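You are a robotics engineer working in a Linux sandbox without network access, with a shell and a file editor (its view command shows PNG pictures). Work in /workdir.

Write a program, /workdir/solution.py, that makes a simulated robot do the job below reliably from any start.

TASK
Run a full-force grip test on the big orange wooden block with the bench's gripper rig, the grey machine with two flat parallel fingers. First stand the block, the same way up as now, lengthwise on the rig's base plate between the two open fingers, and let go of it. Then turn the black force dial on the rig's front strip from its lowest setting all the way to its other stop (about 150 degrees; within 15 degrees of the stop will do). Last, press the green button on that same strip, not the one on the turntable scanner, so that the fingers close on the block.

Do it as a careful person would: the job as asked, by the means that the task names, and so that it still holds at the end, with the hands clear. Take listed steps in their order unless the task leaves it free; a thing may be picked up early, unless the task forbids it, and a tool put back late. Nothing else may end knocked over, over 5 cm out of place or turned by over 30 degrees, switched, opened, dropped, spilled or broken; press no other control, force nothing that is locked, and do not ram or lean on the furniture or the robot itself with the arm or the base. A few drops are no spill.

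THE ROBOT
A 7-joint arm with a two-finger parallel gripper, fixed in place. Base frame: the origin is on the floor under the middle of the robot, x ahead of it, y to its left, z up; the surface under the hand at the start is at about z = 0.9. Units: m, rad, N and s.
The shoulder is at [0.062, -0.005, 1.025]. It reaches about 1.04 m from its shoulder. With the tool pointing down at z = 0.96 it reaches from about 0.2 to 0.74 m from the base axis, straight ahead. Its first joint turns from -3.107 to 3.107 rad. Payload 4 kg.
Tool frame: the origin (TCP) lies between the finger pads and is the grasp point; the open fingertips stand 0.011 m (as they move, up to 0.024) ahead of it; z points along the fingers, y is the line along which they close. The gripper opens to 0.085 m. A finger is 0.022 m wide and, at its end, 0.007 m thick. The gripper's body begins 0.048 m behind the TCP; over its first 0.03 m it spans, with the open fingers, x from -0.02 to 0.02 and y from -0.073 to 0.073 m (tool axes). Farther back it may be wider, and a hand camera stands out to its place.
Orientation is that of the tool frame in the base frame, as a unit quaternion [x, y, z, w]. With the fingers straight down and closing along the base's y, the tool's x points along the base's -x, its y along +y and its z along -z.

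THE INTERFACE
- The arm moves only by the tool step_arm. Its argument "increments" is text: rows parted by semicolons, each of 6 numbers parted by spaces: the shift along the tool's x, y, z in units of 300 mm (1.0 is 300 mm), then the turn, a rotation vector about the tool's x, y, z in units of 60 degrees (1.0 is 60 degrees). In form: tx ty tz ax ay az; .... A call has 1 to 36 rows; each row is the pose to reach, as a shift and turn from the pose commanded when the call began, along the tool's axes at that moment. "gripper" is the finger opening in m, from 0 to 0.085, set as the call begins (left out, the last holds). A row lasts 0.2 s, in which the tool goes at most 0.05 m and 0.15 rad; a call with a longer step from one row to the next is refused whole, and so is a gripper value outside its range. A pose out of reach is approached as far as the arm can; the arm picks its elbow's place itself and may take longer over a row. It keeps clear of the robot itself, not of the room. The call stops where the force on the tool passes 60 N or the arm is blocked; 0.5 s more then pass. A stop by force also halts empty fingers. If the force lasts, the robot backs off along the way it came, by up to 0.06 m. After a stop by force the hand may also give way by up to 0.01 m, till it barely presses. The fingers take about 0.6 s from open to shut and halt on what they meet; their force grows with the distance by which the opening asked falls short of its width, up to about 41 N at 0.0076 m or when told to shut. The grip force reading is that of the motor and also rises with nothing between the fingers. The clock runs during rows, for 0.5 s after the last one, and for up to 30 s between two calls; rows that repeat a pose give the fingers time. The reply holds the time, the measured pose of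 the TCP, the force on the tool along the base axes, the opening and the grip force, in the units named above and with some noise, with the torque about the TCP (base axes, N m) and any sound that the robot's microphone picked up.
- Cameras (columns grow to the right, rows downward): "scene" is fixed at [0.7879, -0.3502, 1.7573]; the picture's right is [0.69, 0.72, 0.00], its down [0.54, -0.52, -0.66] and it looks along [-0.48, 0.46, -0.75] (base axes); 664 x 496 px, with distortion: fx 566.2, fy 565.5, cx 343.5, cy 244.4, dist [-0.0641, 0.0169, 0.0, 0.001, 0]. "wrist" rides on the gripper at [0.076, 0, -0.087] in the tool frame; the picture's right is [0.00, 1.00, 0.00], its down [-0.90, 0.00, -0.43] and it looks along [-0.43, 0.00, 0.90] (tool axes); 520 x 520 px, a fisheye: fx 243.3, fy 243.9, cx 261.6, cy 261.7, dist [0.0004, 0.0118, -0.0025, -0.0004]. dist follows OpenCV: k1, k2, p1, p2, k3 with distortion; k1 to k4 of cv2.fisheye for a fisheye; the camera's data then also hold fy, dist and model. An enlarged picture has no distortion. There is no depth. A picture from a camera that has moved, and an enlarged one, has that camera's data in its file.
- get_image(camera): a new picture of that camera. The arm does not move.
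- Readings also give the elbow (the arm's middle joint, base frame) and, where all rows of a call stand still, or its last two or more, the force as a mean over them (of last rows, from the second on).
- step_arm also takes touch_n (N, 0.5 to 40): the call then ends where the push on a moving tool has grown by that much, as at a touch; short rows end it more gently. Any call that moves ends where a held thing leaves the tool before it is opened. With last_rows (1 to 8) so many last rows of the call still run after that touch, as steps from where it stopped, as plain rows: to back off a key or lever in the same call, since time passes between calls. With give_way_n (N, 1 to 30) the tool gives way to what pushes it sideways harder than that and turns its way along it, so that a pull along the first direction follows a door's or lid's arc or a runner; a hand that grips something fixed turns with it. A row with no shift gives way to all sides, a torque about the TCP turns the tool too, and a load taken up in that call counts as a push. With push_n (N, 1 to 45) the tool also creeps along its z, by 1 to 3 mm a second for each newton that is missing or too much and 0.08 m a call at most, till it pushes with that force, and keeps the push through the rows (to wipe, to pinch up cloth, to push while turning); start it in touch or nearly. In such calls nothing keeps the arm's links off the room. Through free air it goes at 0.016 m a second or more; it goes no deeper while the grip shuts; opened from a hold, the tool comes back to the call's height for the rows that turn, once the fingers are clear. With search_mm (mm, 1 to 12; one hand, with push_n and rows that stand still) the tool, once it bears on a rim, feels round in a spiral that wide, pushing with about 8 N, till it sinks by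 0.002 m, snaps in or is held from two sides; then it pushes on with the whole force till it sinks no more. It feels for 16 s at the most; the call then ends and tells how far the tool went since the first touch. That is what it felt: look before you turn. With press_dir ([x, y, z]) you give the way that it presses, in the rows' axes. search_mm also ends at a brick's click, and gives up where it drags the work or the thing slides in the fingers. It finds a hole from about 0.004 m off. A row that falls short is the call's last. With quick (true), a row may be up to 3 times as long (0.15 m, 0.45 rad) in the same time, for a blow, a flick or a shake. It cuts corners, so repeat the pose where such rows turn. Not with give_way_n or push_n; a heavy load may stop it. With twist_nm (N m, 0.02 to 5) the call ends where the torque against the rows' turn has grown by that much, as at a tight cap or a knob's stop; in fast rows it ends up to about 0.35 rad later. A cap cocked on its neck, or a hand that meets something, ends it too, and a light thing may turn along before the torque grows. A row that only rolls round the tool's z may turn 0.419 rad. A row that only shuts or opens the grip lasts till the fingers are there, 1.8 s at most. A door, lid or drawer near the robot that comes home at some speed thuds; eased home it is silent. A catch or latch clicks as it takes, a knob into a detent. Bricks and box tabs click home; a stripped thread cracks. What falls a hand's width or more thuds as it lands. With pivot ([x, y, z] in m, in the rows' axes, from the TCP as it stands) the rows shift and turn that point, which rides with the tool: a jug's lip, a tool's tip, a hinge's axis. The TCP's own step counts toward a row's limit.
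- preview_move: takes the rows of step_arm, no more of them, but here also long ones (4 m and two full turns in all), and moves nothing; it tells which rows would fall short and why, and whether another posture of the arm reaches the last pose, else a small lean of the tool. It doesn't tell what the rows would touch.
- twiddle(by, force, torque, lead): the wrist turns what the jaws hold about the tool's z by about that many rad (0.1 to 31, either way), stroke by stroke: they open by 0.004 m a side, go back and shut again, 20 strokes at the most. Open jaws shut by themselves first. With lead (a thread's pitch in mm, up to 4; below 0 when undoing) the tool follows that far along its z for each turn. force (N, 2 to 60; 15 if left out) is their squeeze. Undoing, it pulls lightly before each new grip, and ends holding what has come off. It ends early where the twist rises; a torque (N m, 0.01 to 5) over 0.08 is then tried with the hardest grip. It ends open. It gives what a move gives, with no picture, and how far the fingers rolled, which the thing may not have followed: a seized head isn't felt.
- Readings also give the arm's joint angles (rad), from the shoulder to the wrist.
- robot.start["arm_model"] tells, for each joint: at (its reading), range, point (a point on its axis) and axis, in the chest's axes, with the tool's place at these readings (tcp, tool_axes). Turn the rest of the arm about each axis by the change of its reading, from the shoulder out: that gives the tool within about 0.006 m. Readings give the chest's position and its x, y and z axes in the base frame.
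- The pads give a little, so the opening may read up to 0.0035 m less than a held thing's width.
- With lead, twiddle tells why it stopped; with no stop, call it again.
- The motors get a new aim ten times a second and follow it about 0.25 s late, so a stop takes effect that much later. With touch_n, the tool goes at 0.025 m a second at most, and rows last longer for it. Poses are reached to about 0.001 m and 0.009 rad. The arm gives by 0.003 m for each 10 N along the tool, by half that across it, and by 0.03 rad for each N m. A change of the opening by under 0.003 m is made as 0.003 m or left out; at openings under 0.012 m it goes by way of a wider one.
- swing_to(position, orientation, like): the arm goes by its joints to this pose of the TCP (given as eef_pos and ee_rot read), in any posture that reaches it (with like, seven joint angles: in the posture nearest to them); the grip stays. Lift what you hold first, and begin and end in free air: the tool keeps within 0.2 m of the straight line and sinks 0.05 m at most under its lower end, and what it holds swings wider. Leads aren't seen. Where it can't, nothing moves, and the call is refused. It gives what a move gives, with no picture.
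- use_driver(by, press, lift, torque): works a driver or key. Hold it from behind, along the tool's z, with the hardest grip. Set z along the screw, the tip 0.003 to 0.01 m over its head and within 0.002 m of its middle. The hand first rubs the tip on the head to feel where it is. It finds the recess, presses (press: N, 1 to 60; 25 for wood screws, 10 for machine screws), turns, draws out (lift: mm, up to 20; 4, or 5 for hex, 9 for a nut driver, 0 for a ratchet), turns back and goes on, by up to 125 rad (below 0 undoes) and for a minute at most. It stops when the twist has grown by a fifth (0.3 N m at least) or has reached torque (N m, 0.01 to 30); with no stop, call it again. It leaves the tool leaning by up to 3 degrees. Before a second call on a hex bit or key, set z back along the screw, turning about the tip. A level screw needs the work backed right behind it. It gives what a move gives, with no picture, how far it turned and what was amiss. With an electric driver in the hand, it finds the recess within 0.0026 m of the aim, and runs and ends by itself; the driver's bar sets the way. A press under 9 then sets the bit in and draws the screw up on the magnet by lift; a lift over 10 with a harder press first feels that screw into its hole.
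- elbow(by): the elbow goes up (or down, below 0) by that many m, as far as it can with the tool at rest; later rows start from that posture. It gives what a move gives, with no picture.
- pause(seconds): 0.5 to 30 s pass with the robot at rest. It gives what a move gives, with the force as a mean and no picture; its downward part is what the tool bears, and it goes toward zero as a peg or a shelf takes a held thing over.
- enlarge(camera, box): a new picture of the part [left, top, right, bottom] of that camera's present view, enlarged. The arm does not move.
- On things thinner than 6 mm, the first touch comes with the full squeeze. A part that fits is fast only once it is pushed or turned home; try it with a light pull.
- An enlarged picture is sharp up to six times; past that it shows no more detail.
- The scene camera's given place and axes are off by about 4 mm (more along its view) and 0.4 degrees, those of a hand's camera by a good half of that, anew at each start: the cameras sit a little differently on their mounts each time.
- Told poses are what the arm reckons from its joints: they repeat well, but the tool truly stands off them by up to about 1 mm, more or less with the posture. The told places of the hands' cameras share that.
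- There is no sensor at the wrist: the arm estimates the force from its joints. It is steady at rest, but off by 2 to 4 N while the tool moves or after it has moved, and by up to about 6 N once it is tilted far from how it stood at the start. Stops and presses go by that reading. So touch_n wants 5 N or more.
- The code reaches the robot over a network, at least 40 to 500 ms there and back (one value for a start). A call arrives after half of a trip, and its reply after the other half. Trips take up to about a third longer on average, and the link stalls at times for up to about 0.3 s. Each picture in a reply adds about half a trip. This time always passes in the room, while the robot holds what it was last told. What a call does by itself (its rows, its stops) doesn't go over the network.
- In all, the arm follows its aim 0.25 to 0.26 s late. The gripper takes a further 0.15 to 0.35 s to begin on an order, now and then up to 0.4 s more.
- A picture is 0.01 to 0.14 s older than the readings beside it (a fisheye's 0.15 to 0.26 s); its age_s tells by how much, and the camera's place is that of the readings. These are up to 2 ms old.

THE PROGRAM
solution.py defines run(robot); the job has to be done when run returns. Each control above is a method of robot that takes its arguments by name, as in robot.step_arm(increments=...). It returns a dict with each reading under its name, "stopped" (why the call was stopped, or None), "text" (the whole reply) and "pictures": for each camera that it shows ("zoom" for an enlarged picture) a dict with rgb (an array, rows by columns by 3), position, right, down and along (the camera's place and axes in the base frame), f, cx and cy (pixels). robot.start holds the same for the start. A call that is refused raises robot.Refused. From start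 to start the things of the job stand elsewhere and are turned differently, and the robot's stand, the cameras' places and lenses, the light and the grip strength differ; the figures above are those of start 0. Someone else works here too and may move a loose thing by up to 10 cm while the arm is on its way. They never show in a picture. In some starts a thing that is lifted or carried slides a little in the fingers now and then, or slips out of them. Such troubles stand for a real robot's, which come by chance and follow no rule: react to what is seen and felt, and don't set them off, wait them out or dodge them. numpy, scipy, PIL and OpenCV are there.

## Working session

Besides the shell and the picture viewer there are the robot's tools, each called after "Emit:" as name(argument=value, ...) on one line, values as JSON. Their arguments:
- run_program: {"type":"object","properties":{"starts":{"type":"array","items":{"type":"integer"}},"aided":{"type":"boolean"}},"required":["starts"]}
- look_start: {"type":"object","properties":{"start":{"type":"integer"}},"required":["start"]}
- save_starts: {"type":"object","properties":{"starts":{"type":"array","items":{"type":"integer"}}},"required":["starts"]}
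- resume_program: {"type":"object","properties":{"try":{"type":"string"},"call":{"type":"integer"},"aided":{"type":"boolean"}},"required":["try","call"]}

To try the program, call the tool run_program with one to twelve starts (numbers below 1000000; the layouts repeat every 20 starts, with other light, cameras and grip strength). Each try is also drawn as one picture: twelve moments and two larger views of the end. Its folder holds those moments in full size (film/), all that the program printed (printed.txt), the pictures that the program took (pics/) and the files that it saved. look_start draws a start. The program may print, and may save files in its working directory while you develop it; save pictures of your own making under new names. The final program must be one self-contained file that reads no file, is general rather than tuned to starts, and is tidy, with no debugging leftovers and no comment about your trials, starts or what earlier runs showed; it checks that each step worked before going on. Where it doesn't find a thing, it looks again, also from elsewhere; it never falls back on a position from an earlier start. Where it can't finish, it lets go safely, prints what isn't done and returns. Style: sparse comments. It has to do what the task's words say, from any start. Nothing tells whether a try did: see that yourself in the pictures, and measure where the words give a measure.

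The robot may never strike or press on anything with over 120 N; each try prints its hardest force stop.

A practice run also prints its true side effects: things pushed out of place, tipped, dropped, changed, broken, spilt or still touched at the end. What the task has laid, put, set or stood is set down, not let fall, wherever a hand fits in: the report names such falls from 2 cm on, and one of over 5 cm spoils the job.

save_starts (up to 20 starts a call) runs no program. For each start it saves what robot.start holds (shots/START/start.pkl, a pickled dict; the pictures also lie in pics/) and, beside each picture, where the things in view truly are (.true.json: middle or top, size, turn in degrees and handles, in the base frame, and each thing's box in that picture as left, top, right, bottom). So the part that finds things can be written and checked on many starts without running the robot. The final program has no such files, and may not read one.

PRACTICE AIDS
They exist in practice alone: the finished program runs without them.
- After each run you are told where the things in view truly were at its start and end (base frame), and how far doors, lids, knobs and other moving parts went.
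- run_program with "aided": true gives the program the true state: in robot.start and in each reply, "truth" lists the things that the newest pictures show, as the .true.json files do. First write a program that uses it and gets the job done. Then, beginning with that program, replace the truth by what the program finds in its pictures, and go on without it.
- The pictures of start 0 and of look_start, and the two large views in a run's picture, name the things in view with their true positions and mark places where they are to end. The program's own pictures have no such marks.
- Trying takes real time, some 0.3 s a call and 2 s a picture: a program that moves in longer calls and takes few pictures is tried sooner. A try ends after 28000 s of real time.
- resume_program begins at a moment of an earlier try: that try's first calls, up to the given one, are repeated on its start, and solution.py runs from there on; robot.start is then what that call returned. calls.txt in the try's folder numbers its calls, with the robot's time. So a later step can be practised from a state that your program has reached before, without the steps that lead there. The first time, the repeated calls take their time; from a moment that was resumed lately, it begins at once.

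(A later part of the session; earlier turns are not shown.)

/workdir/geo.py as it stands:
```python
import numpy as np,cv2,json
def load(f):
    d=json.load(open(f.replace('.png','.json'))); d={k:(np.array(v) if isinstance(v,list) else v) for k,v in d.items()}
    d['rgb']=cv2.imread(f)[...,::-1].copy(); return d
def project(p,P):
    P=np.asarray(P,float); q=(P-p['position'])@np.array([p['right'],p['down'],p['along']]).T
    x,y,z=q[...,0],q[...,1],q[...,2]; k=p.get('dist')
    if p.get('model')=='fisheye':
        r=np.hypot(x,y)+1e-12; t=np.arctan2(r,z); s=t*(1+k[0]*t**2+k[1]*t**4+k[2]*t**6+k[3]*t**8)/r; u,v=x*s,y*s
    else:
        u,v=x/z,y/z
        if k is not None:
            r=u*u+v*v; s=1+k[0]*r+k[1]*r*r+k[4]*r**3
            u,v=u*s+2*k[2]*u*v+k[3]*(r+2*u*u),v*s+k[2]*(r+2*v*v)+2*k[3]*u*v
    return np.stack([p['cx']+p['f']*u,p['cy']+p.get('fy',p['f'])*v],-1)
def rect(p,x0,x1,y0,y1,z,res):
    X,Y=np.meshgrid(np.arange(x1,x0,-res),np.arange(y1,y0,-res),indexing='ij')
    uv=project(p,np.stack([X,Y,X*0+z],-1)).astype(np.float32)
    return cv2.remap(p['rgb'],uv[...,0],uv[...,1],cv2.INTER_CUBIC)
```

View /tmp/a.png

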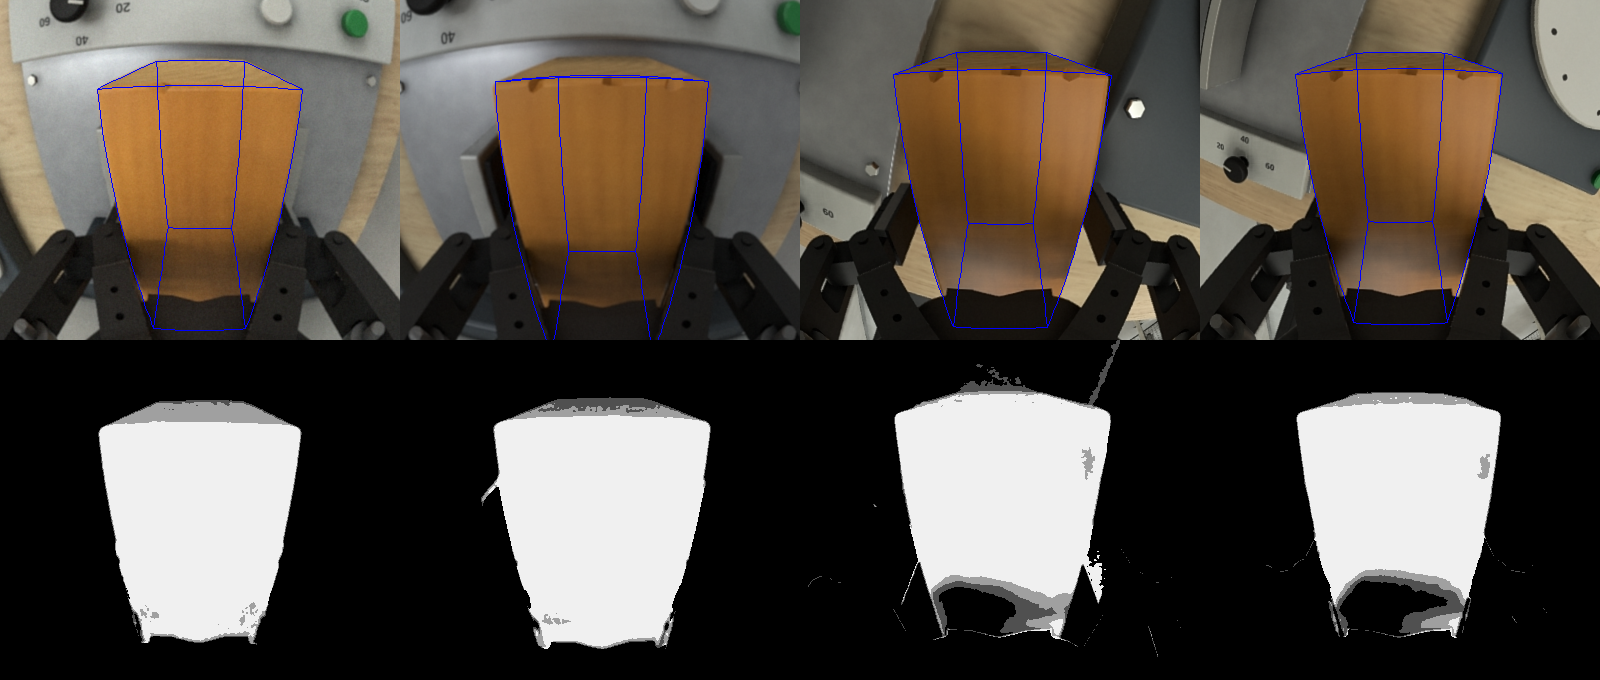

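```bash
cd /workdir && cat part_vision.py
```

```text
"""Grip test: stand the orange block in the rig, turn the force dial up, press the green button."""
from dataclasses import dataclass
from itertools import product

import cv2
import numpy as np
from scipy.ndimage import map_coordinates
from scipy.optimize import least_squares
from scipy.spatial.transform import Rotation

DEG = np.pi / 180
UP = np.array([0.0, 0.0, 1.0])
BENCH_Z = 0.9
BLOCK = np.array([0.135, 0.055, 0.093])

# Rig frame: origin on the base plate between the fingers, x from the front strip to the housing.
PLATE_HEIGHT = 0.012
STRIP_TOP = 0.018
FINGER_TOP = 0.061
DIAL = np.array([-0.115, -0.090, 0.037])
DIAL_RADIUS = 0.0148
DIAL_TOP = 0.042
DIAL_STOP = -75 * DEG
BUTTON = np.array([-0.105, 0.115, 0.024])
BUTTON_RADIUS = 0.011
BUTTON_TOP = 0.029

SHOULDER = np.array([0.062, -0.005, 1.025])
FINGERTIP = 0.024
GRIP_DEPTH = 0.03
OVERVIEW = np.array([0.40, 0.20, 1.17])
SEARCH_SPOTS = ((0.45, 0.05), (0.42, -0.15), (0.55, 0.0), (0.33, 0.05), (0.45, 0.32))


class Unfinished(Exception):
    pass


def wrap(angle, period=2 * np.pi):
    return (angle + period / 2) % period - period / 2


def about_z(yaw):
    return Rotation.from_rotvec(yaw * UP)


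def heading(vector):
    return np.arctan2(vector[1], vector[0])


def spokes(angles):
    return np.stack([np.cos(angles), np.sin(angles), np.zeros_like(angles)], -1)


@dataclass
class Rig:
    origin: np.ndarray
    yaw: float

    def at(self, points):
        return self.origin + np.asarray(points) @ about_z(self.yaw).as_matrix().T

    def local(self, points):
        return (np.asarray(points) - self.origin) @ about_z(self.yaw).as_matrix()


@dataclass
class Block:
    centre: np.ndarray
    yaw: float
    pitch: float = 0.0
    roll: float = 0.0
    score: float = 0.0

    @property
    def axes(self):
        return Rotation.from_euler('ZYX', [self.yaw, self.pitch, self.roll]).as_matrix()

    @property
    def tilt(self):
        return np.arccos(np.clip(self.axes[2, 2], -1, 1))

    @property
    def bottom(self):
        return self.centre[2] - np.abs(self.axes[2]) @ BLOCK / 2

    def outline(self, eye):
        """Outward normals of the planes through the eye that touch the block's outline."""
        axes, half = self.axes, BLOCK / 2
        eye = (eye - self.centre) @ axes
        normals = []
        for (a, b), s, t in product(((0, 1), (1, 2), (2, 0)), (-1, 1), (-1, 1)):
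            if (s * eye[a] > half[a]) != (t * eye[b] > half[b]):
                normal = np.zeros(3)
                normal[a], normal[b] = t * half[b] - eye[b], eye[a] - s * half[a]
                normals.append(normal * np.sign(normal @ eye) / np.linalg.norm(normal))
        return np.array(normals or [np.zeros(3)]) @ axes.T


class View:
    """A picture with its camera model and colour measures."""

    def __init__(self, picture):
        self.eye = np.array(picture['position'], float)
        self.axes = np.array([picture['right'], picture['down'], picture['along']], float)
        self.f = picture['f']
        self.matrix = np.array([[self.f, 0, picture['cx']],
                                [0, picture.get('fy', self.f), picture['cy']], [0, 0, 1]])
        self.dist = np.array(picture.get('dist', np.zeros(5)), float)
        self.lens = cv2.fisheye if picture.get('model') == 'fisheye' else cv2
        rgb = cv2.GaussianBlur(np.asarray(picture['rgb'], np.float32), (0, 0), 0.8)
        r, g, b = np.moveaxis(rgb, -1, 0)
        self.grey = rgb.mean(axis=2)
        self.green = (g - np.maximum(r, b)) / (g + 10)
        hue = (g - b) / np.maximum(r - b, 1)
        self.warmth = (r - b) / (r + b + 6) * ((hue > 0.25) & (hue < 0.76) & (r > 30))

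    def rays(self, pixels):
        pixels = np.asarray(pixels, float).reshape(-1, 1, 2)
        flat = self.lens.undistortPoints(pixels, self.matrix, self.dist).reshape(-1, 2)
        rays = np.c_[flat, np.ones(len(flat))] @ self.axes
        return rays / np.linalg.norm(rays, axis=1, keepdims=True)

    def at_height(self, ray, z):
        return self.eye + ray * (z - self.eye[2]) / min(ray[2], -1e-3)

    def sample(self, image, points):
        """The image's values at places in the room; 0 where they are out of view."""
        seen = (points.reshape(-1, 1, 3) - self.eye) @ self.axes.T
        pixels = self.lens.projectPoints(seen, np.zeros(3), np.zeros(3), self.matrix, self.dist)[0]
        values = map_coordinates(image, pixels.reshape(-1, 2).T[::-1], order=1)
        return (values * (seen[:, 0, 2] > 0)).reshape(points.shape[:-1])


def fit_disc(view, image, centre, radius):
    """Middle of a level disc that is bright in the image, or None."""
    ways = spokes(np.arange(0, 360, 7.5) * DEG)
    for spread in (0.8, 0.5, 0.35):
        radii = radius * np.linspace(1 - spread, 1 + spread, 61)
        values = view.sample(image, centre + ways[:, None] * radii[:, None])
        rim = ways[:, :2] * radii[3 + np.argmax(values[:, :-6] - values[:, 6:], axis=1), None]
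        fit = least_squares(lambda v: np.linalg.norm(rim - v[:2], axis=1) - v[2], [0, 0, radius],
                            loss='cauchy', f_scale=0.0007, x_scale=0.001)
        centre = centre + [fit.x[0], fit.x[1], 0]
    is_round = np.median(np.abs(fit.fun)) < 0.1 * radius and 0.75 < fit.x[2] / radius < 1.3
    return centre if is_round else None


def find_rig(view):
    """The rig, known by a green button and a black dial on a pale strip with bench before it."""
    knob = DIAL + 0.007 * spokes(np.arange(6) * 60 * DEG)
    strip = np.array([[x, y, STRIP_TOP] for x in (-0.095, -0.11, -0.125)
                      for y in (-0.135, -0.04, -0.02, 0.0, 0.02, 0.08, 0.138)])
    bench = np.array([[-0.17, y, -PLATE_HEIGHT] for y in np.linspace(-0.14, 0.14, 8)])
    yaws = np.arange(-180, 180, 1.0) * DEG
    knob, strip, bench = (np.array([about_z(yaw).apply(points - BUTTON) for yaw in yaws])
                          for points in (knob, strip, bench))
    _, _, stats, middles = cv2.connectedComponentsWithStats((view.green > 0.2).astype(np.uint8))
    best, rig = 0.35, None
    for area, middle in zip(stats[1:, cv2.CC_STAT_AREA], middles[1:]):
        button = view.at_height(view.rays(middle)[0], BENCH_Z + PLATE_HEIGHT + BUTTON[2])
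        radius = np.sqrt(area / np.pi) / view.f * np.linalg.norm(button - view.eye)
        if area < 8 or not 0.5 < radius / BUTTON_RADIUS < 1.8:
            continue
        dull, pale = np.percentile(view.sample(view.grey, button + strip), [15, 85], axis=1)
        contrast = (dull - view.sample(view.grey, button + knob).mean(axis=1)) / (pale + 10)
        wood = np.median(view.sample(view.warmth, button + bench), axis=1)
        tint = np.percentile(view.sample(view.warmth, button + strip), 85, axis=1)
        contrast *= wood > tint + 0.04
        i = np.argmax(contrast)
        if contrast[i] > best:
            best, rig = contrast[i], Rig(button - about_z(yaws[i]).apply(BUTTON), yaws[i])
    return rig


def refine_rig(view, rig):
    """Fits dial and button; their spacing gives the rig's height."""
    span = np.linalg.norm((BUTTON - DIAL)[:2])
    for _ in range(3):
        dial = fit_disc(view, -view.grey, rig.at(DIAL), DIAL_RADIUS)
        button = fit_disc(view, view.green, rig.at(BUTTON), BUTTON_RADIUS)
        if dial is None or button is None:
            return None
        middle = (dial + button) / 2
        middle = view.eye + (middle - view.eye) * span / np.linalg.norm((button - dial)[:2])
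        yaw = wrap(heading(button - dial) - heading(BUTTON - DIAL))
        rig = Rig(middle - about_z(yaw).apply((DIAL + BUTTON) / 2), yaw)
    return rig


def read_dial(view, rig):
    """The dial's middle and its pointer's angle in the rig frame, or None."""
    middle = fit_disc(view, -view.grey, rig.at(DIAL), DIAL_RADIUS)
    if middle is None:
        return None
    angles = np.arange(-180, 180, 1.0) * DEG
    points = spokes(angles + rig.yaw)[:, None] * np.linspace(0.006, 0.011, 6)[:, None]
    grey = view.sample(view.grey, middle + (DIAL_TOP - DIAL[2]) * UP + points).mean(axis=1)
    mark = grey - np.median(grey)
    if mark.max() < 0.5 * np.median(grey) + 8:
        return None
    weights = np.maximum(mark - 0.6 * mark.max(), 0)
    return middle, heading(weights @ spokes(angles))


def pads_shown(view, rig):
    """For each of the rig's fingers, the width of the dark band seen beside the block's place."""
    across = np.arange(0.030, 0.066, 0.0005)
    widths = []
    for side in (-1, 1):
        points = [[[x, side * y, FINGER_TOP] for x in np.linspace(-0.025, -0.005, 6)] for y in across]
        points = rig.at(points)
        grey = np.median(view.sample(view.grey, points), axis=1)
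        widths.append(0.0005 * np.sum(grey < 0.4 * np.percentile(grey, 80)))
    return np.array(widths)


def orange_patches(view):
    """Masks of patches that are a stronger orange than their surroundings, cut at several levels."""
    for level in (0.24, 0.30, 0.37):
        mask = (view.warmth > level).astype(np.uint8)
        mask = cv2.morphologyEx(mask, cv2.MORPH_OPEN, np.ones((3, 3), np.uint8))
        _, labels, stats, _ = cv2.connectedComponentsWithStats(mask)
        areas = stats[1:, cv2.CC_STAT_AREA]
        for i in np.argsort(-areas)[:3]:
            patch = labels == i + 1
            if areas[i] > 400 and np.median(view.warmth[patch]) > level + 0.06:
                yield patch


def fit_block(view, patch, guesses, leans=0):
    """Fits the block's outline to an orange patch; leans frees its pitch (1) and roll too (2)."""
    contours = cv2.findContours(patch.astype(np.uint8), cv2.RETR_EXTERNAL, cv2.CHAIN_APPROX_NONE)[0]
    edge = max(contours, key=len)[:, 0]
    edge = edge[::1 + len(edge) // 300]
    rays = view.rays(edge)
    # Something dark, such as the hand, may hide the true edge.
    dark = (view.grey < 0.5 * np.median(view.grey[patch])) & ~patch
    hidden = cv2.dilate(dark.astype(np.uint8), np.ones((7, 7), np.uint8))[edge[:, 1], edge[:, 0]] > 0

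    def outside(block, rays):
        return (rays @ block.outline(view.eye).T).max(axis=1) * view.f + 0.5

    def refine(guess, loss, hidden_weight, steps):
        def block(v):
            lean = np.r_[v[4:], 0, 0]
            return Block(guess.centre + v[:3] / 100, guess.yaw + v[3] / 10,
                         guess.pitch + lean[0] / 10, guess.roll + lean[1] / 10)

        def misfit(v):
            gaps = outside(block(v), rays)
            return np.r_[np.where(hidden & (gaps < 0), hidden_weight, 1) * gaps, 0.5 * v[2], v[4:]]

        fit = least_squares(misfit, np.zeros(4 + leans), loss=loss, f_scale=1.5, max_nfev=steps)
        return fit.cost, block(fit.x)

    _, block = min((refine(guess, 'soft_l1', 0.02, 15) for guess in guesses), key=lambda fit: fit[0])
    _, block = refine(block, 'cauchy', 0.5, 30)
    rows, columns = np.mgrid[0:patch.shape[0]:3, 0:patch.shape[1]:3].reshape(2, -1)
    inside = outside(block, view.rays(np.c_[columns, rows])) < 0.5
    orange, shown = patch[rows, columns], ~dark[rows, columns]
    overlap = np.sum(inside & orange) / max(np.sum((inside & shown) | orange), 1)
    on_edge = np.abs(outside(block, rays)) < 2.5
    agreement = np.sum(on_edge) / max(np.sum(on_edge | ~hidden), 30)
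    block.score = overlap * agreement * min(1, np.sum(inside & orange) / (0.7 * np.sum(inside) + 1))
    return block


def best_fit(blocks):
    best = None
    for block in blocks:
        if block.score > (best.score if best else 0.45):
            best = block
        if block.score > 0.95:
            break
    return best


def find_block(view, bench_z, pitch=0.0, roll=0.0):
    """The block at rest on the bench or the rig, upright unless pitch or roll are given."""
    def fits():
        for patch in orange_patches(view):
            ray = view.rays(np.argwhere(patch)[::7, ::-1]).mean(axis=0)
            centre = view.at_height(ray, bench_z - Block(np.zeros(3), 0, pitch, roll).bottom)
            if np.hypot(*centre[:2]) < 0.85:
                guesses = [Block(centre, yaw * DEG, pitch, roll) for yaw in range(0, 180, 30)]
                block = fit_block(view, patch, guesses)
                if -0.025 < block.bottom - bench_z < 0.07:
                    yield block
    return best_fit(fits())


def track_block(view, expected):
    """The block near its expected pose, which may have slid down or tilted."""
    guesses = [Block(expected.centre - drop * UP, expected.yaw) for drop in (0, 0.03)]
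    fits = (fit_block(view, patch, guesses, leans=1) for patch in orange_patches(view))
    return best_fit(block for block in fits if np.linalg.norm(block.centre - expected.centre) < 0.07)
```

```bash
cd /workdir && cat part_job.py && cat part_debug.py mk.sh lg.sh show_fit.py && ls runs
```

```text
def pointing_down(yaw):
    return about_z(yaw) * Rotation.from_quat([0, 1, 0, 0])


def ceiling(spot):
    """The highest the downward tool gets over a spot, by the arm's length and its wrist's range."""
    out = min(np.linalg.norm(spot[:2] - SHOULDER[:2]), 0.7)
    wrist = min(np.sqrt(0.725**2 - out**2), np.sqrt(0.42**2 - (out - 0.283)**2) + 0.13)
    return SHOULDER[2] + wrist - 0.31


def yaw_range(spot):
    """The yaws that the last joint allows over a spot."""
    return heading(spot - SHOULDER) + np.array([-345, -15]) * DEG


def allowed_yaw(yaw, spot):
    low, high = yaw_range(spot)
    return np.clip((low + high) / 2 + wrap(yaw - (low + high) / 2), low, high)


class Arm:
    """Moves the downward tool in the base frame. Yaws are unwrapped, as the last joint counts."""

    def __init__(self, robot):
        self.robot = robot
        self.state = robot.start

    @property
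    def position(self):
        return np.array(self.state['eef_pos'], float)

    @property
    def rotation(self):
        return Rotation.from_quat(self.state['ee_rot'])

    @property
    def yaw(self):
        rough = self.state['joint angles'][6] - np.pi + heading(self.position - SHOULDER)
        return rough + wrap(heading(self.rotation.apply([-1, 0, 0])) - rough)

    @property
    def opening(self):
        return self.state['gripper_width']

    def look(self, camera='wrist'):
        reply = self.robot.get_image(camera=camera)
        self.state = {**self.state, **reply}
        return View(reply['pictures'][camera])

    def step(self, rows, **options):
        text = '; '.join(' '.join(f'{value:.5f}' for value in row) for row in rows)
        self.state = self.robot.step_arm(increments=text, **options)

    def grip(self, opening):
        self.step(np.zeros((3, 6)), gripper=opening)

    def move(self, position=None, yaw=None, step=0.04, turn=0.12, **options):
        """Goes in a straight line; tells whether it got there."""
        start, start_yaw = self.position, self.yaw
        position = start if position is None else position
        yaw = start_yaw if yaw is None else yaw
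        count = int(max(np.linalg.norm(position - start) / step, abs(yaw - start_yaw) / turn)) + 1
        shares = np.arange(1, count + 1) / count
        calls = int(max(count / 34, abs(yaw - start_yaw) / 2.9)) + 1
        for part in np.array_split(shares, calls):
            to_tool = self.rotation.inv()
            places = start + part[:, None] * (position - start)
            yaws = start_yaw + part * (yaw - start_yaw)
            rows = [np.r_[to_tool.apply(place - self.position) / 0.3,
                          (to_tool * pointing_down(angle)).as_rotvec() / (60 * DEG)]
                    for place, angle in zip(places, yaws)]
            self.step(rows + rows[-1:], **options)
            if self.state['stopped'] or np.linalg.norm(self.position - places[-1]) > 0.012:
                return False
        return abs(self.yaw - yaw) < 3 * DEG

    def move_to_height(self, z, **options):
        return self.move(np.r_[self.position[:2], min(z, ceiling(self.position))], **options)

    def swing(self, position, yaw):
        """Goes by the joints, into the posture that faces the place with the elbow up."""
        facing = heading(position - SHOULDER)
        like = [facing, 0.4, 0.0, 1.2, 0.0, 1.6, np.pi + yaw - facing]
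        try:
            self.state = self.robot.swing_to(position=position.tolist(), like=like,
                                             orientation=pointing_down(yaw).as_quat().tolist())
        except self.robot.Refused:
            return False
        return np.linalg.norm(self.position - position) < 0.012


class GripTest:
    def __init__(self, robot):
        self.arm = Arm(robot)
        self.rig = None
        self.bench_z = BENCH_Z
        self.regrips = 3

    def travel(self, position, yaw, **options):
        """Takes the empty hand to a place, passing over everything on the bench."""
        arm, clear = self.arm, self.bench_z + 0.145
        if arm.position[2] < clear - 0.01:
            arm.move_to_height(clear)
        above = np.r_[position[:2], min(max(position[2], clear), ceiling(position))]
        if not arm.move(above, yaw, **options):
            arm.move_to_height(self.bench_z + 0.24)
            if not (arm.swing(OVERVIEW, 0.0) and arm.move(above, yaw, **options)):
                return False
        return above[2] < position[2] + 0.002 or arm.move(position, yaw, touch_n=10)

    def survey(self):
        """Pictures of the bench from more and more places."""
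        yield self.arm.look()
        yield self.arm.look('scene')
        for x, y in SEARCH_SPOTS:
            spot = np.array([x, y, self.bench_z + 0.25])
            self.travel(spot, allowed_yaw(-40 * DEG, spot), gripper=0.085)
            yield self.arm.look()
        yield self.arm.look('scene')

    def look_at_rig(self):
        spot = self.rig.at([-0.07, 0, 0.188])
        self.travel(spot, allowed_yaw(self.rig.yaw, spot), gripper=0.085)
        return self.arm.look()

    def locate_rig(self):
        if not self.arm.swing(OVERVIEW, 0.0):
            self.arm.move(OVERVIEW, -np.pi)
            self.arm.swing(OVERVIEW, 0.0)
        for view in self.survey():
            self.rig = find_rig(view)
            if self.rig:
                view = self.look_at_rig()
                rough = find_rig(view)
                self.rig = rough and refine_rig(view, rough)
            if self.rig:
                self.bench_z = self.rig.origin[2] - PLATE_HEIGHT
                if pads_shown(view, self.rig).min() < 0.005:
                    raise Unfinished("the rig's fingers are not seen open")
                return
        raise Unfinished('the rig was not found')

    def is_loaded(self, block):
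        offset = self.rig.local(block.centre) - BLOCK[2] / 2 * UP
        return (block.score > 0.75 and np.all(np.abs(offset) < [0.009, 0.011, 0.015])
                and abs(wrap(block.yaw - self.rig.yaw, np.pi)) < 5 * DEG)

    def grip_yaw(self, block):
        low, high = yaw_range(block.centre)
        yaws = low + (block.yaw - low) % np.pi + np.array([0, np.pi])
        goal = allowed_yaw(self.rig.yaw, self.rig.origin)
        return min(yaws[yaws <= high], key=lambda yaw: abs(yaw - self.arm.yaw) + abs(yaw - goal))

    def locate_block(self):
        """Finds the block and ends with the open hand lined up over it."""
        arm = self.arm
        for view in self.survey():
            block = find_block(view, self.bench_z)
            for _ in range(4):
                if block is None:
                    break
                hover = np.r_[block.centre[:2], max(block.centre[2] + 0.11, self.bench_z + 0.155)]
                self.travel(hover, self.grip_yaw(block), gripper=0.085)
                block = find_block(arm.look(), self.bench_z)
                if (block and block.score > 0.75
                        and np.linalg.norm((block.centre - arm.position)[:2]) < 0.015
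                        and abs(wrap(block.yaw - arm.yaw, np.pi)) < 6 * DEG):
                    return block
        raise Unfinished('the block was not found standing upright within reach')

    def holding(self):
        return abs(self.arm.opening - BLOCK[1]) < 0.007

    def block_in_hand(self):
        """The block as seen between the fingers, or None."""
        view = self.arm.look()
        centre = self.arm.position + (GRIP_DEPTH - BLOCK[2] / 2) * UP
        return track_block(view, Block(centre, self.arm.yaw))

    def held_block(self):
        """The block in the grip, or None if it has slipped out."""
        for _ in range(2):
            block = self.block_in_hand()
            if not self.holding():
                return None
            if block:
                return block
        raise Unfinished('the block in the hand cannot be made out')

    def grip_depth(self, block):
        return block.centre[2] + BLOCK[2] / 2 - self.arm.position[2]

    def release(self):
        """Opens the fingers and rises clear."""
        self.arm.grip(max(0.069, self.arm.opening))
        self.arm.move_to_height(max(self.arm.position[2], self.bench_z + 0.16), step=0.025)

    def pick(self, block):
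        """Grips the block, if it is still there when the fingers are round it."""
        arm = self.arm
        yaw = arm.yaw + wrap(block.yaw - arm.yaw, np.pi)
        arm.move(np.r_[block.centre[:2], arm.position[2]], yaw, gripper=0.078)
        arm.move(block.centre + (BLOCK[2] / 2 - GRIP_DEPTH) * UP, yaw, touch_n=8)
        seen = self.block_in_hand()
        if (seen and np.linalg.norm((seen.centre - arm.position)[:2]) < 0.012
                and abs(wrap(seen.yaw - yaw, np.pi)) < 8 * DEG and self.grip_depth(seen) > 0.012):
            arm.grip(0.0)
            if self.holding():
                return seen
        return None

    def shift_block(self, block, spot, yaw=None, **options):
        """Moves the hand so that the middle of the held block's underside comes to the spot."""
        arm = self.arm
        yaw = arm.yaw if yaw is None else yaw
        offset = np.r_[block.centre[:2], block.bottom] - arm.position
        place = spot - about_z(yaw - arm.yaw).apply(offset)
        return arm.move(np.r_[place[:2], min(place[2], ceiling(place))], yaw, **options)

    def set_down(self, block, spot):
        """Lowers the block till it bears on the spot; False if something holds it up."""
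        self.shift_block(block, spot + 0.012 * UP, touch_n=10)
        block = self.held_block()
        for force in (7, 10, 14):
            if block is None or block.bottom > spot[2] + 0.03:
                break
            touched = not self.shift_block(block, spot - 0.012 * UP, step=0.0025, touch_n=force)
            block = self.held_block()
            if block and touched and block.centre[2] - BLOCK[2] / 2 < spot[2] + 0.008:
                return True
        return block is None

    def carry_height(self):
        return self.rig.origin[2] + FINGER_TOP + 0.02

    def carry(self, block, route):
        """Takes the held block through (place, yaw) stops, raising it again wherever it has sunk."""
        for place, yaw in route:
            if block and block.bottom < self.carry_height() - 0.005:
                self.shift_block(block, np.r_[block.centre[:2], self.carry_height()], step=0.02)
                block = self.held_block()
            if block:
                self.shift_block(block, np.r_[place[:2], self.carry_height()], yaw,
                                 step=0.025, turn=0.1)
                block = self.held_block()
        return block

    def route_to_rig(self, block):
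        """Stops from the block to over the rig's gap, short of its middle if reach demands it."""
        rig = self.rig
        height = self.carry_height() + BLOCK[2] + 0.01
        x = next((x for x in np.arange(0, -0.06, -0.01) if ceiling(rig.at([x, 0, 0])) > height), -0.06)
        yaw = allowed_yaw(rig.yaw, rig.origin)
        side = rig.local(block.centre)[1]
        stops = [np.sign(side) * y for y in (0.13, 0.07) if y < abs(side)] + [0]
        return [(rig.at([x, y, 0]), yaw) for y in stops]

    def transfer(self, block):
        """Takes the gripped block into the rig, or back to its place if that goes wrong."""
        arm = self.arm
        home, home_yaw = np.r_[block.centre[:2], block.bottom], arm.yaw
        depth = self.grip_depth(block)
        self.shift_block(block, np.r_[home[:2], self.carry_height()], step=0.02)
        block = self.held_block()
        if block is None:
            return
        if self.regrips and (self.grip_depth(block) < depth - 0.012 or block.tilt > 6 * DEG):
            self.regrips -= 1
        else:
            block = self.carry(block, self.route_to_rig(block))
            if block and np.linalg.norm((block.centre - self.rig.origin)[:2]) > 0.005:
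                self.shift_block(block, self.rig.origin + (STRIP_TOP + 0.02) * UP, touch_n=10)
                block = self.held_block()
            if block is None or self.set_down(block, self.rig.origin):
                return
            block = self.carry(self.held_block(), [(home, home_yaw)])
        if block and not self.set_down(block, home):
            raise Unfinished('the block could not be set down')

    def load_block(self):
        for _ in range(10):
            block = self.locate_block()
            if self.is_loaded(block):
                return
            block = self.pick(block)
            if block:
                self.transfer(block)
            self.release()
        raise Unfinished('the block did not come to stand between the fingers')

    def centre_on_dial(self, yaw):
        """The dial's middle from two wrist yaws, which cancels the camera's mounting error."""
        hover, seen, turns = self.rig.at(DIAL) + 0.06 * UP, [], []
        for angle in (yaw - 90 * DEG, yaw):
            there = self.arm.move(hover, angle) if seen else self.travel(hover, angle, gripper=0.055)
            reading = there and read_dial(self.arm.look(), self.rig)
            if not reading:
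                return None
            seen.append(complex(*reading[0][:2]))
            turns.append(np.exp(1j * self.arm.yaw))
        middle = seen[1] - turns[1] * (seen[1] - seen[0]) / (turns[1] - turns[0])
        return np.array([middle.real, middle.imag, self.rig.at(DIAL)[2]])

    def twist_dial(self, angle, torque):
        """Turns the dial clockwise by the angle, or till its stop resists with the torque."""
        arm = self.arm
        yaw = allowed_yaw(self.rig.yaw, self.rig.at(DIAL))
        middle = self.centre_on_dial(yaw)
        if middle is None:
            return
        place = middle + (STRIP_TOP - DIAL[2] + FINGERTIP + 0.006) * UP
        arm.move(np.r_[middle[:2], arm.position[2]], yaw, gripper=0.048)
        if arm.move(place, yaw, touch_n=8):
            arm.grip(2 * DIAL_RADIUS - 0.006)
            if abs(arm.opening - 2 * DIAL_RADIUS) < 0.004:
                arm.move(place, yaw - angle, turn=0.06, twist_nm=torque)
            arm.grip(0.048)

    def turn_dial(self):
        for torque in (0.35, 0.5, 0.7, None):
            reading = read_dial(self.look_at_rig(), self.rig)
            left = wrap(reading[1]) - DIAL_STOP if reading else -2 * DIAL_STOP
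            if left < 8 * DEG:
                return
            if torque:
                self.twist_dial(left + 8 * DEG, torque)
        raise Unfinished('the dial is not seen at its upper stop')

    def press_button(self, force):
        arm = self.arm
        touch = self.rig.at([BUTTON[0], BUTTON[1], BUTTON_TOP + FINGERTIP])
        yaw = allowed_yaw(self.rig.yaw, touch)
        if self.travel(touch + 0.015 * UP, yaw, gripper=0.0):
            arm.move(touch - 0.016 * UP, yaw, step=0.002, touch_n=force)
        arm.move(touch + 0.04 * UP, yaw)

    def close_rig(self):
        for force in (7, 11, 16, None):
            view = self.arm.look() if force == 7 else self.look_at_rig()
            block = find_block(view, self.bench_z)
            if not (block and self.is_loaded(block)):
                self.load_block()
                view = self.look_at_rig()
            if force != 7 and pads_shown(view, self.rig).max() < 0.004:
                return
            if force:
                self.press_button(force)
        raise Unfinished("the rig's fingers are not seen closed on the block")

    def let_go(self):
        """Sets down whatever is still held and takes the hand clear."""
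        if self.holding() and self.arm.state['grip_force'] > 10:
            self.arm.move_to_height(self.bench_z + 0.04, step=0.003, touch_n=8)
        self.release()


def run(robot):
    test = GripTest(robot)
    steps = [('find the rig', test.locate_rig), ('stand the block in the rig', test.load_block),
             ('turn the dial to its stop', test.turn_dial), ('close the fingers', test.close_rig)]
    for index, (_, step) in enumerate(steps):
        try:
            step()
        except (Unfinished, robot.Refused) as reason:
            print(f"Not done: {', '.join(name for name, _ in steps[index:])} ({reason}).")
            test.let_go()
            return
    print('Done: the block is in the rig, the dial is at its stop and the fingers are closed.')


import sys as _sys
_f = open('log.txt', 'w')
def _log(*a): print(*a, file=_f, flush=True)
def _who():
    fr = _sys._getframe(2); n = []
    while fr and len(n) < 3:
        if fr.f_code.co_name not in ('step', 'w', 'move', 'look', 'run', '_run', '<module>', 'shift_block', 'block_in_hand'): n.append(fr.f_code.co_name)
        if fr.f_code.co_name == 'run': break
        fr = fr.f_back
    return '<'.join(n)
_KEYS = ('time_s','eef_pos','ee_rot','wrist_force','ft_torque','gripper_width','grip_force','joint angles','elbow','chest position','chest axes','mean force')
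def _wrap(name):
    old = getattr(Arm, name)
    def w(self, *a, **k):
        r = old(self, *a, **k); L = self.state
        extra = [l[:70] for l in L['text'].split('\n') if l.split(':')[0] not in _KEYS and not l.startswith('joints allow')]
        _log(f"{L['time_s']:.1f} {name} {_who()} p{np.round(self.position * 1000).astype(int)} y{self.yaw / DEG:.0f} F{L['wrist_force']} w{L['gripper_width']}/{L['grip_force']}", np.round(L['joint angles'], 1) if name == 'swing' else '', extra or '')
        return r
    setattr(Arm, name, w)
_wrap('step'); _wrap('swing')
_ol = Arm.look
def _look(self, camera='wrist'):
    v = _ol(self, camera)
    t = [t for t in self.state.get('truth', []) if t['name'] == 'wooden block']
    _log('   look', camera, *([t[0]['centre'], t[0]['yaw'], t[0]['tilt']] if t else []))
    return v
Arm.look = _look
def _wf(name):
    old = globals()[name]
    def w(*a, **k):
        r = old(*a, **k)
        if isinstance(r, Block): s = f'{np.round(r.centre * 1000).astype(int)} y{r.yaw / DEG:.1f} p{r.pitch / DEG:.1f} r{r.roll / DEG:.1f} s{r.score:.2f}'
        elif isinstance(r, Rig): s = f'{np.round(r.origin * 1000, 1)} y{r.yaw / DEG:.1f}'
        elif isinstance(r, tuple): s = f'{np.round(r[0] * 1000, 1)} {r[1] / DEG:.1f}'
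        else: s = r
        _log('     ', name, s)
        return r
    globals()[name] = w
for _n in ('find_rig', 'refine_rig', 'read_dial', 'pads_shown', 'find_block', 'track_block'): _wf(_n)
#!/bin/bash
cd /workdir; cat part_vision.py part_job.py > solution.py
for p in "$@"; do cat part_$p.py >> solution.py; done
python3 -m py_compile solution.py
#!/bin/bash
# compact log
sed -e 's/^   look \(wrist\)\?/ L/; s/^      / /; s/<load_block//; s/<transfer//' -e "s/stopped in row [0-9]*: //" $1/log.txt | awk '/^[0-9]/{printf "\n%s",$0;next}{printf " |%s",$0}' | sed 's/ step / /' | cut -c1-230
echo
import sys,glob,numpy as np,cv2,itertools
from geo import load,project
from part_vision import *
def draw(p,b):
    im=p['rgb'][...,::-1].copy()
    if b is None: return im
    C=np.array(list(itertools.product((-.5,.5),repeat=3)))
    for i,j in itertools.combinations(range(8),2):
        if np.abs(C[i]-C[j]).sum()==1:
            P=(np.linspace(C[i],C[j],20)*BLOCK)@b.axes.T+b.centre
            cv2.polylines(im,[project(p,P).round().astype(np.int32)],False,(255,0,0),1)
    return im
def masks(v):
    return (np.digitize(v.warmth,[0.24,0.30,0.37])*80).astype(np.uint8)[...,None].repeat(3,2)
if __name__=='__main__':
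    ims=[]
    for f in sys.argv[1:]:
        p=load(f); v=View(p)
        x=-p['down']*0.9-p['along']*0.43; yaw=np.arctan2(-x[1],-x[0]); tcp=p['position']+[0.076*np.cos(yaw),0.076*np.sin(yaw),-0.087]
        b=track_block(v,Block(tcp-[0,0,0.0165],yaw)); print(f,b)
        ims.append(np.vstack([draw(p,b)[110:450,60:460],masks(v)[110:450,60:460]]))
    cv2.imwrite('/tmp/a.png',np.hstack(ims))
002_start0
003_start0
004_start1
004_start10
004_start15
004_start18
004_start2
004_start3
004_start5
004_start8
005_start10
005_start2
005_start3
```

```bash
cd /workdir && ./lg.sh runs/005_start2 && ls runs/005_start2/pics | grep png | tr '\n' ' ' && ./lg.sh runs/005_start10 | head -40
```

```text
4.4 swing locate_rig p[ 400  200 1170] y-0 F[0.2, -1.1, 1.0] w0.0851/0.0 [ 0.4  0.2 -0.2  1.2  0.   1.7  2.6]  | L [0.526, -0.097, 0.946] 150.0 0 | find_rig [621.8 261.9 912. ] y-2.0
6.5 travel<look_at_rig<locate_rig p[ 551  265 1100] y-2 F[0.7, -0.4, -0.7] w0.0851/0.1   | L [0.526, -0.097, 0.946] 150.0 0 | find_rig [623.5 263.8 912. ] y-2.0 | refine_rig [627.1 266.9 911. ] y-0.4 | pads_shown [0.013  0.0115] |
10.0 travel<locate_block p[ 529 -112 1056] y-32 F[1.5, -1.2, -0.6] w0.0851/0.0   | L [0.526, -0.097, 0.946] 150.0 0 | find_block [525 -98 948] y150.2 p0.0 r0.0 s0.98
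11.2 pick p[ 525  -98 1056] y-30 F[-0.5, -2.7, 0.0] w0.0781/0.0  
15.6 pick p[525 -98 964] y-30 F[2.0, -1.1, 1.7] w0.0781/0.1   | L [0.526, -0.097, 0.946] 150.0 0 | track_block [ 527 -100  944] y-29.8 p-0.1 r0.0 s0.95
17.6 grip<pick p[525 -98 965] y-30 F[-2.4, -0.7, 2.5] w0.0552/32.6  
19.4 transfer p[ 526  -98 1059] y-30 F[-0.1, -2.5, -4.2] w0.0552/32.3   | L [0.526, -0.098, 1.04] 150.0 1 | track_block [ 527 -100 1038] y-30.1 p0.5 r0.0 s0.99
22.3 carry p[ 604  139 1060] y-1 F[-0.1, 0.0, -4.6] w0.0552/32.4   | L [0.604, 0.139, 1.042] 179.0 0 | track_block [ 606  137 1040] y-0.8 p0.1 r0.0 s0.99
23.8 carry p[ 605  199 1059] y-1 F[1.9, -2.1, -4.0] w0.0552/32.1   | L [0.605, 0.199, 1.041] 179.0 0 | track_block [ 607  197 1039] y-0.7 p0.1 r0.0 s0.99
25.3 carry p[ 605  269 1059] y-0 F[-1.6, 0.9, -2.3] w0.0552/32.7   | L [0.605, 0.269, 1.04] 180.0 0 | track_block [ 607  267 1038] y-0.4 p-0.3 r0.0 s0.99
28.1 transfer p[ 624  268 1017] y-0 F[1.0, -1.5, -3.0] w0.0552/31.7   | L [0.625, 0.268, 0.999] 180.0 0 | track_block [627 266 996] y-0.5 p-0.0 r0.0 s0.99
30.1 set_down p[625 269 991] y-0 F[-0.9, -0.7, -1.6] w0.0552/32.3   | L [0.625, 0.269, 0.972] 180.0 0 | track_block [633 267 978] y-0.5 p-8.6 r0.0 s0.98
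32.9 set_down p[620 269 977] y-0 F[1.8, -1.0, -1.3] w0.0552/32.3  ['the force on the tool changed by as much as was ask'] | L [0.621, 0.269, 0.959] 180.0 0 | track_block [623 267 957] y-0.5 p-0.3 r0.0 s0.98
34.6 grip<release p[621 269 977] y-0 F[0.9, -1.6, 1.9] w0.0693/0.1  
36.2 move_to_height<release p[ 621  269 1058] y-0 F[-0.6, -0.6, 0.8] w0.0693/0.2   | L [0.621, 0.269, 0.958] 180.0 0 | find_block [623 266 961] y-0.4 p0.0 r0.0 s0.97
37.4 travel<locate_block p[ 623  265 1071] y-0 F[-0.7, -1.1, -0.4] w0.0851/0.0   | L [0.621, 0.269, 0.958] 180.0 0 | find_block [623 266 961] y-0.4 p0.0 r0.0 s0.97
38.8 travel<look_at_rig<turn_dial p[ 557  268 1100] y-1 F[0.9, -2.0, -0.6] w0.0851/0.0   | L [0.621, 0.269, 0.958] 180.0 0 | read_dial [511.2 178.2 948. ] 75.5
42.5 travel<centre_on_dial<twist_dial p[ 512  178 1044] y-90 F[0.8, -0.8, 0.3] w0.0552/0.1  
44.7 travel<centre_on_dial<twist_dial p[ 511  178 1008] y-90 F[0.1, -0.6, 2.6] w0.0552/0.0   | L [0.621, 0.269, 0.958] 180.0 0 | read_dial [510.  178.5 948. ] 75.0
48.4 centre_on_dial<twist_dial<turn_dial p[ 512  178 1008] y-1 F[0.6, -2.7, 1.2] w0.0552/0.1   | L [0.621, 0.269, 0.958] 180.0 0 | read_dial [511.6 177.7 948. ] 75.4
49.5 twist_dial<turn_dial p[ 511  178 1008] y-0 F[0.7, -1.4, 1.6] w0.048/0.1  
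52.2 twist_dial<turn_dial p[511 180 959] y-0 F[-0.6, -2.2, 2.3] w0.048/0.0  
54.5 grip<twist_dial<turn_dial p[511 180 959] y-0 F[-0.9, -1.8, 2.8] w0.0297/19.4  
60.8 twist_dial<turn_dial p[511 180 959] y-81 F[-4.4, 0.9, 2.3] w0.0297/19.5  ['heard: click']
66.6 twist_dial<turn_dial p[510 179 959] y-158 F[-0.7, 1.4, 0.9] w0.0297/19.1  ['heard: click']
68.1 grip<twist_dial<turn_dial p[511 178 959] y-159 F[-0.3, -0.4, 0.3] w0.048/0.0  
69.5 move_to_height<travel<look_at_rig p[ 511  178 1044] y-159 F[0.4, -2.3, -0.9] w0.048/0.1  
75.1 travel<look_at_rig<turn_dial p[ 557  268 1099] y-0 F[-1.5, -2.1, 0.4] w0.0851/0.0   | L [0.621, 0.269, 0.958] 180.0 0 | read_dial [511.1 178.4 948. ] -74.6 | L [0.621, 0.269, 0.958] 180.0 0 | find_block [622 266 962] y-0.5 p0
77.5 travel<press_button<close_rig p[ 524  383 1044] y-0 F[-1.9, -1.6, 1.8] w0.0/26.3  
80.8 travel<press_button<close_rig p[523 382 979] y-0 F[1.0, -2.2, 1.7] w0.0/26.4  
84.0 press_button<close_rig p[523 382 962] y-0 F[2.3, 0.8, 4.3] w0.0/23.3  ['heard: click', 'the force on the tool changed by as much as was ask']
85.2 press_button<close_rig p[ 522  383 1004] y-1 F[2.3, -0.7, -2.2] w0.0/26.7  
86.4 move_to_height<travel<look_at_rig p[ 522  382 1043] y-1 F[0.1, -1.9, -0.6] w0.0/26.5  
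87.9 travel<look_at_rig<close_rig p[ 557  267 1099] y-0 F[-1.9, -0.6, 0.1] w0.0851/0.0   | L [0.621, 0.27, 0.959] 180.0 0 | find_block [623 267 959] y179.6 p0.0 r0.0 s0.99 | pads_shown [0. 0.]

000_scene.png 000_wrist.png 002_wrist.png 005_wrist.png 006_wrist.png 008_wrist.png 012_wrist.png 015_wrist.png 018_wrist.png 020_wrist.png 022_wrist.png 025_wrist.png 027_wrist.png 029_wrist.png 033_wrist.png 035_wrist.png 037_wrist.png 041_wrist.png 044_wrist.png 057_wrist.png 058_wrist.png 067_wrist.png 
5.2 swing locate_rig p[ 400  200 1170] y-0 F[0.2, -0.8, -0.6] w0.0853/0.1 [ 0.4  0.2 -0.1  1.2  0.   1.7  2.6]  | L [0.562, 0.003, 0.946] 76.0 0 | find_rig [621.2 314.9 912. ] y-2.0
8.0 travel<look_at_rig<locate_rig p[ 550  318 1099] y-2 F[-0.2, -0.5, -0.2] w0.0853/0.1   | L [0.562, 0.003, 0.946] 76.0 0 | find_rig [628.3 320.8 912. ] y1.0 | refine_rig [626.3 319.7 910.3] y-0.1 | pads_shown [0.0135 0.0115] | L
13.4 travel<locate_block p[ 562    9 1056] y-104 F[1.3, -0.2, -0.6] w0.0853/0.1   | L [0.562, 0.003, 0.946] 76.0 0 | find_block [562   3 946] y75.5 p0.0 r0.0 s0.97
15.6 pick p[ 562    4 1057] y-104 F[-0.3, 0.1, -0.5] w0.078/0.0  
20.4 pick p[563   3 962] y-105 F[0.3, -0.4, -0.6] w0.078/0.1   | L [0.562, 0.003, 0.946] 76.0 0 | track_block [562   2 943] y-104.5 p1.6 r0.0 s0.93
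23.1 grip<pick p[563   3 963] y-105 F[0.2, -0.2, 2.8] w0.0568/41.3  
25.0 transfer p[ 563    3 1059] y-105 F[1.6, -0.2, -1.7] w0.0372/2.6  ['the held thing left the tool; the commanded pose is '] | L [0.562, 0.003, 0.946] 75.0 0 | track_block None
27.6 grip<release p[ 563    3 1059] y-105 F[2.1, -1.4, -1.1] w0.0693/0.0  
28.8 move_to_height<release p[ 563    3 1059] y-105 F[2.1, -1.4, -1.1] w0.0693/0.0   | L [0.562, 0.003, 0.946] 75.0 0 | find_block [563   4 946] y74.3 p0.0 r0.0 s0.98
30.6 travel<locate_block p[ 563    3 1056] y-105 F[1.3, -0.6, -1.6] w0.0853/0.2   | L [0.562, 0.003, 0.946] 75.0 0 | find_block [563   4 946] y74.3 p0.0 r0.0 s0.96
32.5 pick p[ 563    5 1056] y-106 F[1.0, 0.0, -0.8] w0.0785/0.1  
37.2 pick p[563   4 963] y-106 F[0.1, -0.7, -0.5] w0.0785/0.1   | L [0.562, 0.003, 0.946] 75.0 0 | track_block [563   2 943] y-105.5 p1.4 r0.0 s0.94
40.3 grip<pick p[564   5 963] y-106 F[0.8, -0.5, -0.1] w0.0568/41.9  
42.3 transfer p[ 564    4 1059] y-106 F[-1.3, -2.3, -4.3] w0.0568/42.6   | L [0.563, 0.003, 1.042] 75.0 0 | track_block [ 563    0 1038] y-105.4 p0.8 r0.0 s0.94
47.7 carry p[ 583  189 1060] y-0 F[-2.5, -0.8, -6.2] w0.0568/42.0   | L [0.584, 0.189, 1.044] 180.0 0 | track_block [ 586  188 1041] y-0.3 p0.2 r0.0 s0.99
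49.8 carry p[ 583  251 1058] y0 F[-1.0, -1.1, -3.3] w0.0568/42.0   | L [0.584, 0.252, 1.041] -180.0 0 | track_block [ 586  251 1038] y0.1 p0.5 r0.0 s0.99
51.9 carry p[ 583  320 1058] y0 F[1.1, -0.6, -5.1] w0.0568/41.9   | L [0.584, 0.32, 1.042] -180.0 0 | track_block [ 586  319 1038] y0.0 p0.2 r0.0 s0.99
55.9 transfer p[ 623  320 1015] y0 F[-1.5, 1.3, -3.3] w0.0568/41.9   | L [0.624, 0.32, 0.998] -180.0 0 | track_block [626 319 995] y-0.0 p0.0 r0.0 s0.99
58.4 set_down p[624 321 990] y0 F[0.0, -0.2, -3.7] w0.0568/41.9   | L [0.625, 0.321, 0.973] -180.0 0 | track_block [627 320 970] y0.1 p0.3 r0.0 s0.99
61.9 set_down p[623 320 975] y-0 F[-0.4, -2.2, -2.6] w0.0568/41.0  ['the force on the tool changed by as much as was ask'] | L [0.624, 0.32, 0.959] -180.0 0 | track_block [626 319 956] y0.1 p-0.0 r0.0 s0.99
64.2 grip<release p[623 320 976] y-0 F[-0.3, 1.1, -0.3] w0.0695/0.0  
65.8 move_to_height<release p[ 623  321 1039] y-0 F[-0.2, 0.2, -1.3] w0.0695/0.1   | L [0.624, 0.32, 0.958] -180.0 0 | find_block [626 320 958] y-0.0 p0.0 r0.0 s0.98
67.5 travel<locate_block p[ 626  319 1035] y-0 F[-0.5, 1.1, 0.3] w0.0853/0.0   | L [0.624, 0.32, 0.958] -180.0 0 | find_block [626 320 958] y-0.1 p0.0 r0.0 s0.99
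70.1 travel<look_at_rig<turn_dial p[ 556  320 1098] y-0 F[1.2, 0.1, -1.1] w0.0853/0.0   | L [0.624, 0.32, 0.958] -180.0 0 | read_dial [511.5 230.  947.3] 74.5
74.5 travel<centre_on_dial<twist_dial p[ 511  229 1044] y-90 F[2.1, -0.9, -1.0] w0.0553/0.1  
76.9 travel<centre_on_dial<twist_dial p[ 511  230 1008] y-90 F[2.1, 0.5, -1.1] w0.0553/0.2   | L [0.624, 0.32, 0.958] -180.0 0 | read_dial [510.7 228.6 947.3] 74.8
81.3 centre_on_dial<twist_dial<turn_dial p[ 511  230 1007] y-0 F[1.3, 0.7, 0.0] w0.0553/0.0   | L [0.624, 0.32, 0.958] -180.0 0 | read_dial [511.4 229.4 947.3] 75.2
83.6 twist_dial<turn_dial p[ 511  230 1007] y-0 F[0.2, -1.2, -0.9] w0.0485/0.1  
86.5 twist_dial<turn_dial p[510 229 958] y0 F[1.4, -0.9, -1.3] w0.0485/0.0  
88.6 grip<twist_dial<turn_dial p[510 230 959] y0 F[1.9, 3.0, 0.4] w0.0295/25.5  
94.2 twist_dial<turn_dial p[511 231 959] y-79 F[2.5, 3.6, 2.7] w0.0295/25.0  ['heard: click']
101.2 twist_dial<turn_dial p[510 230 958] y-153 F[0.3, 1.2, -2.5] w0.0293/24.7  ['heard: click', 'the torque grew by the amount asked; the commanded ']
103.2 grip<twist_dial<turn_dial p[511 230 959] y-153 F[1.2, -1.5, -0.8] w0.048/0.1  
104.8 move_to_height<travel<look_at_rig p[ 511  230 1044] y-153 F[0.7, 2.0, -2.9] w0.048/0.0  
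110.5 travel<look_at_rig<turn_dial p[ 557  320 1098] y-0 F[0.5, 0.7, -1.1] w0.0853/0.0   | L [0.624, 0.32, 0.958] -180.0 0 | read_dial [511.  229.8 947.3] -72.7 | L [0.624, 0.32, 0.958] -180.0 0 | find_block [625 320 961] y-0.2 p0
113.8 travel<press_button<close_rig p[ 521  435 1044] y0 F[0.4, 0.2, -1.0] w0.0/33.9  
117.5 travel<press_button<close_rig p[521 435 978] y0 F[0.3, 0.9, 0.8] w0.0/34.6  
120.9 press_button<close_rig p[522 434 962] y-0 F[2.1, 1.9, 2.0] w0.0/33.0  ['heard: click', 'the force on the tool changed by as much as was ask']
122.4 press_button<close_rig p[ 521  434 1002] y-0 F[1.6, -0.7, -0.6] w0.0/34.9  
```

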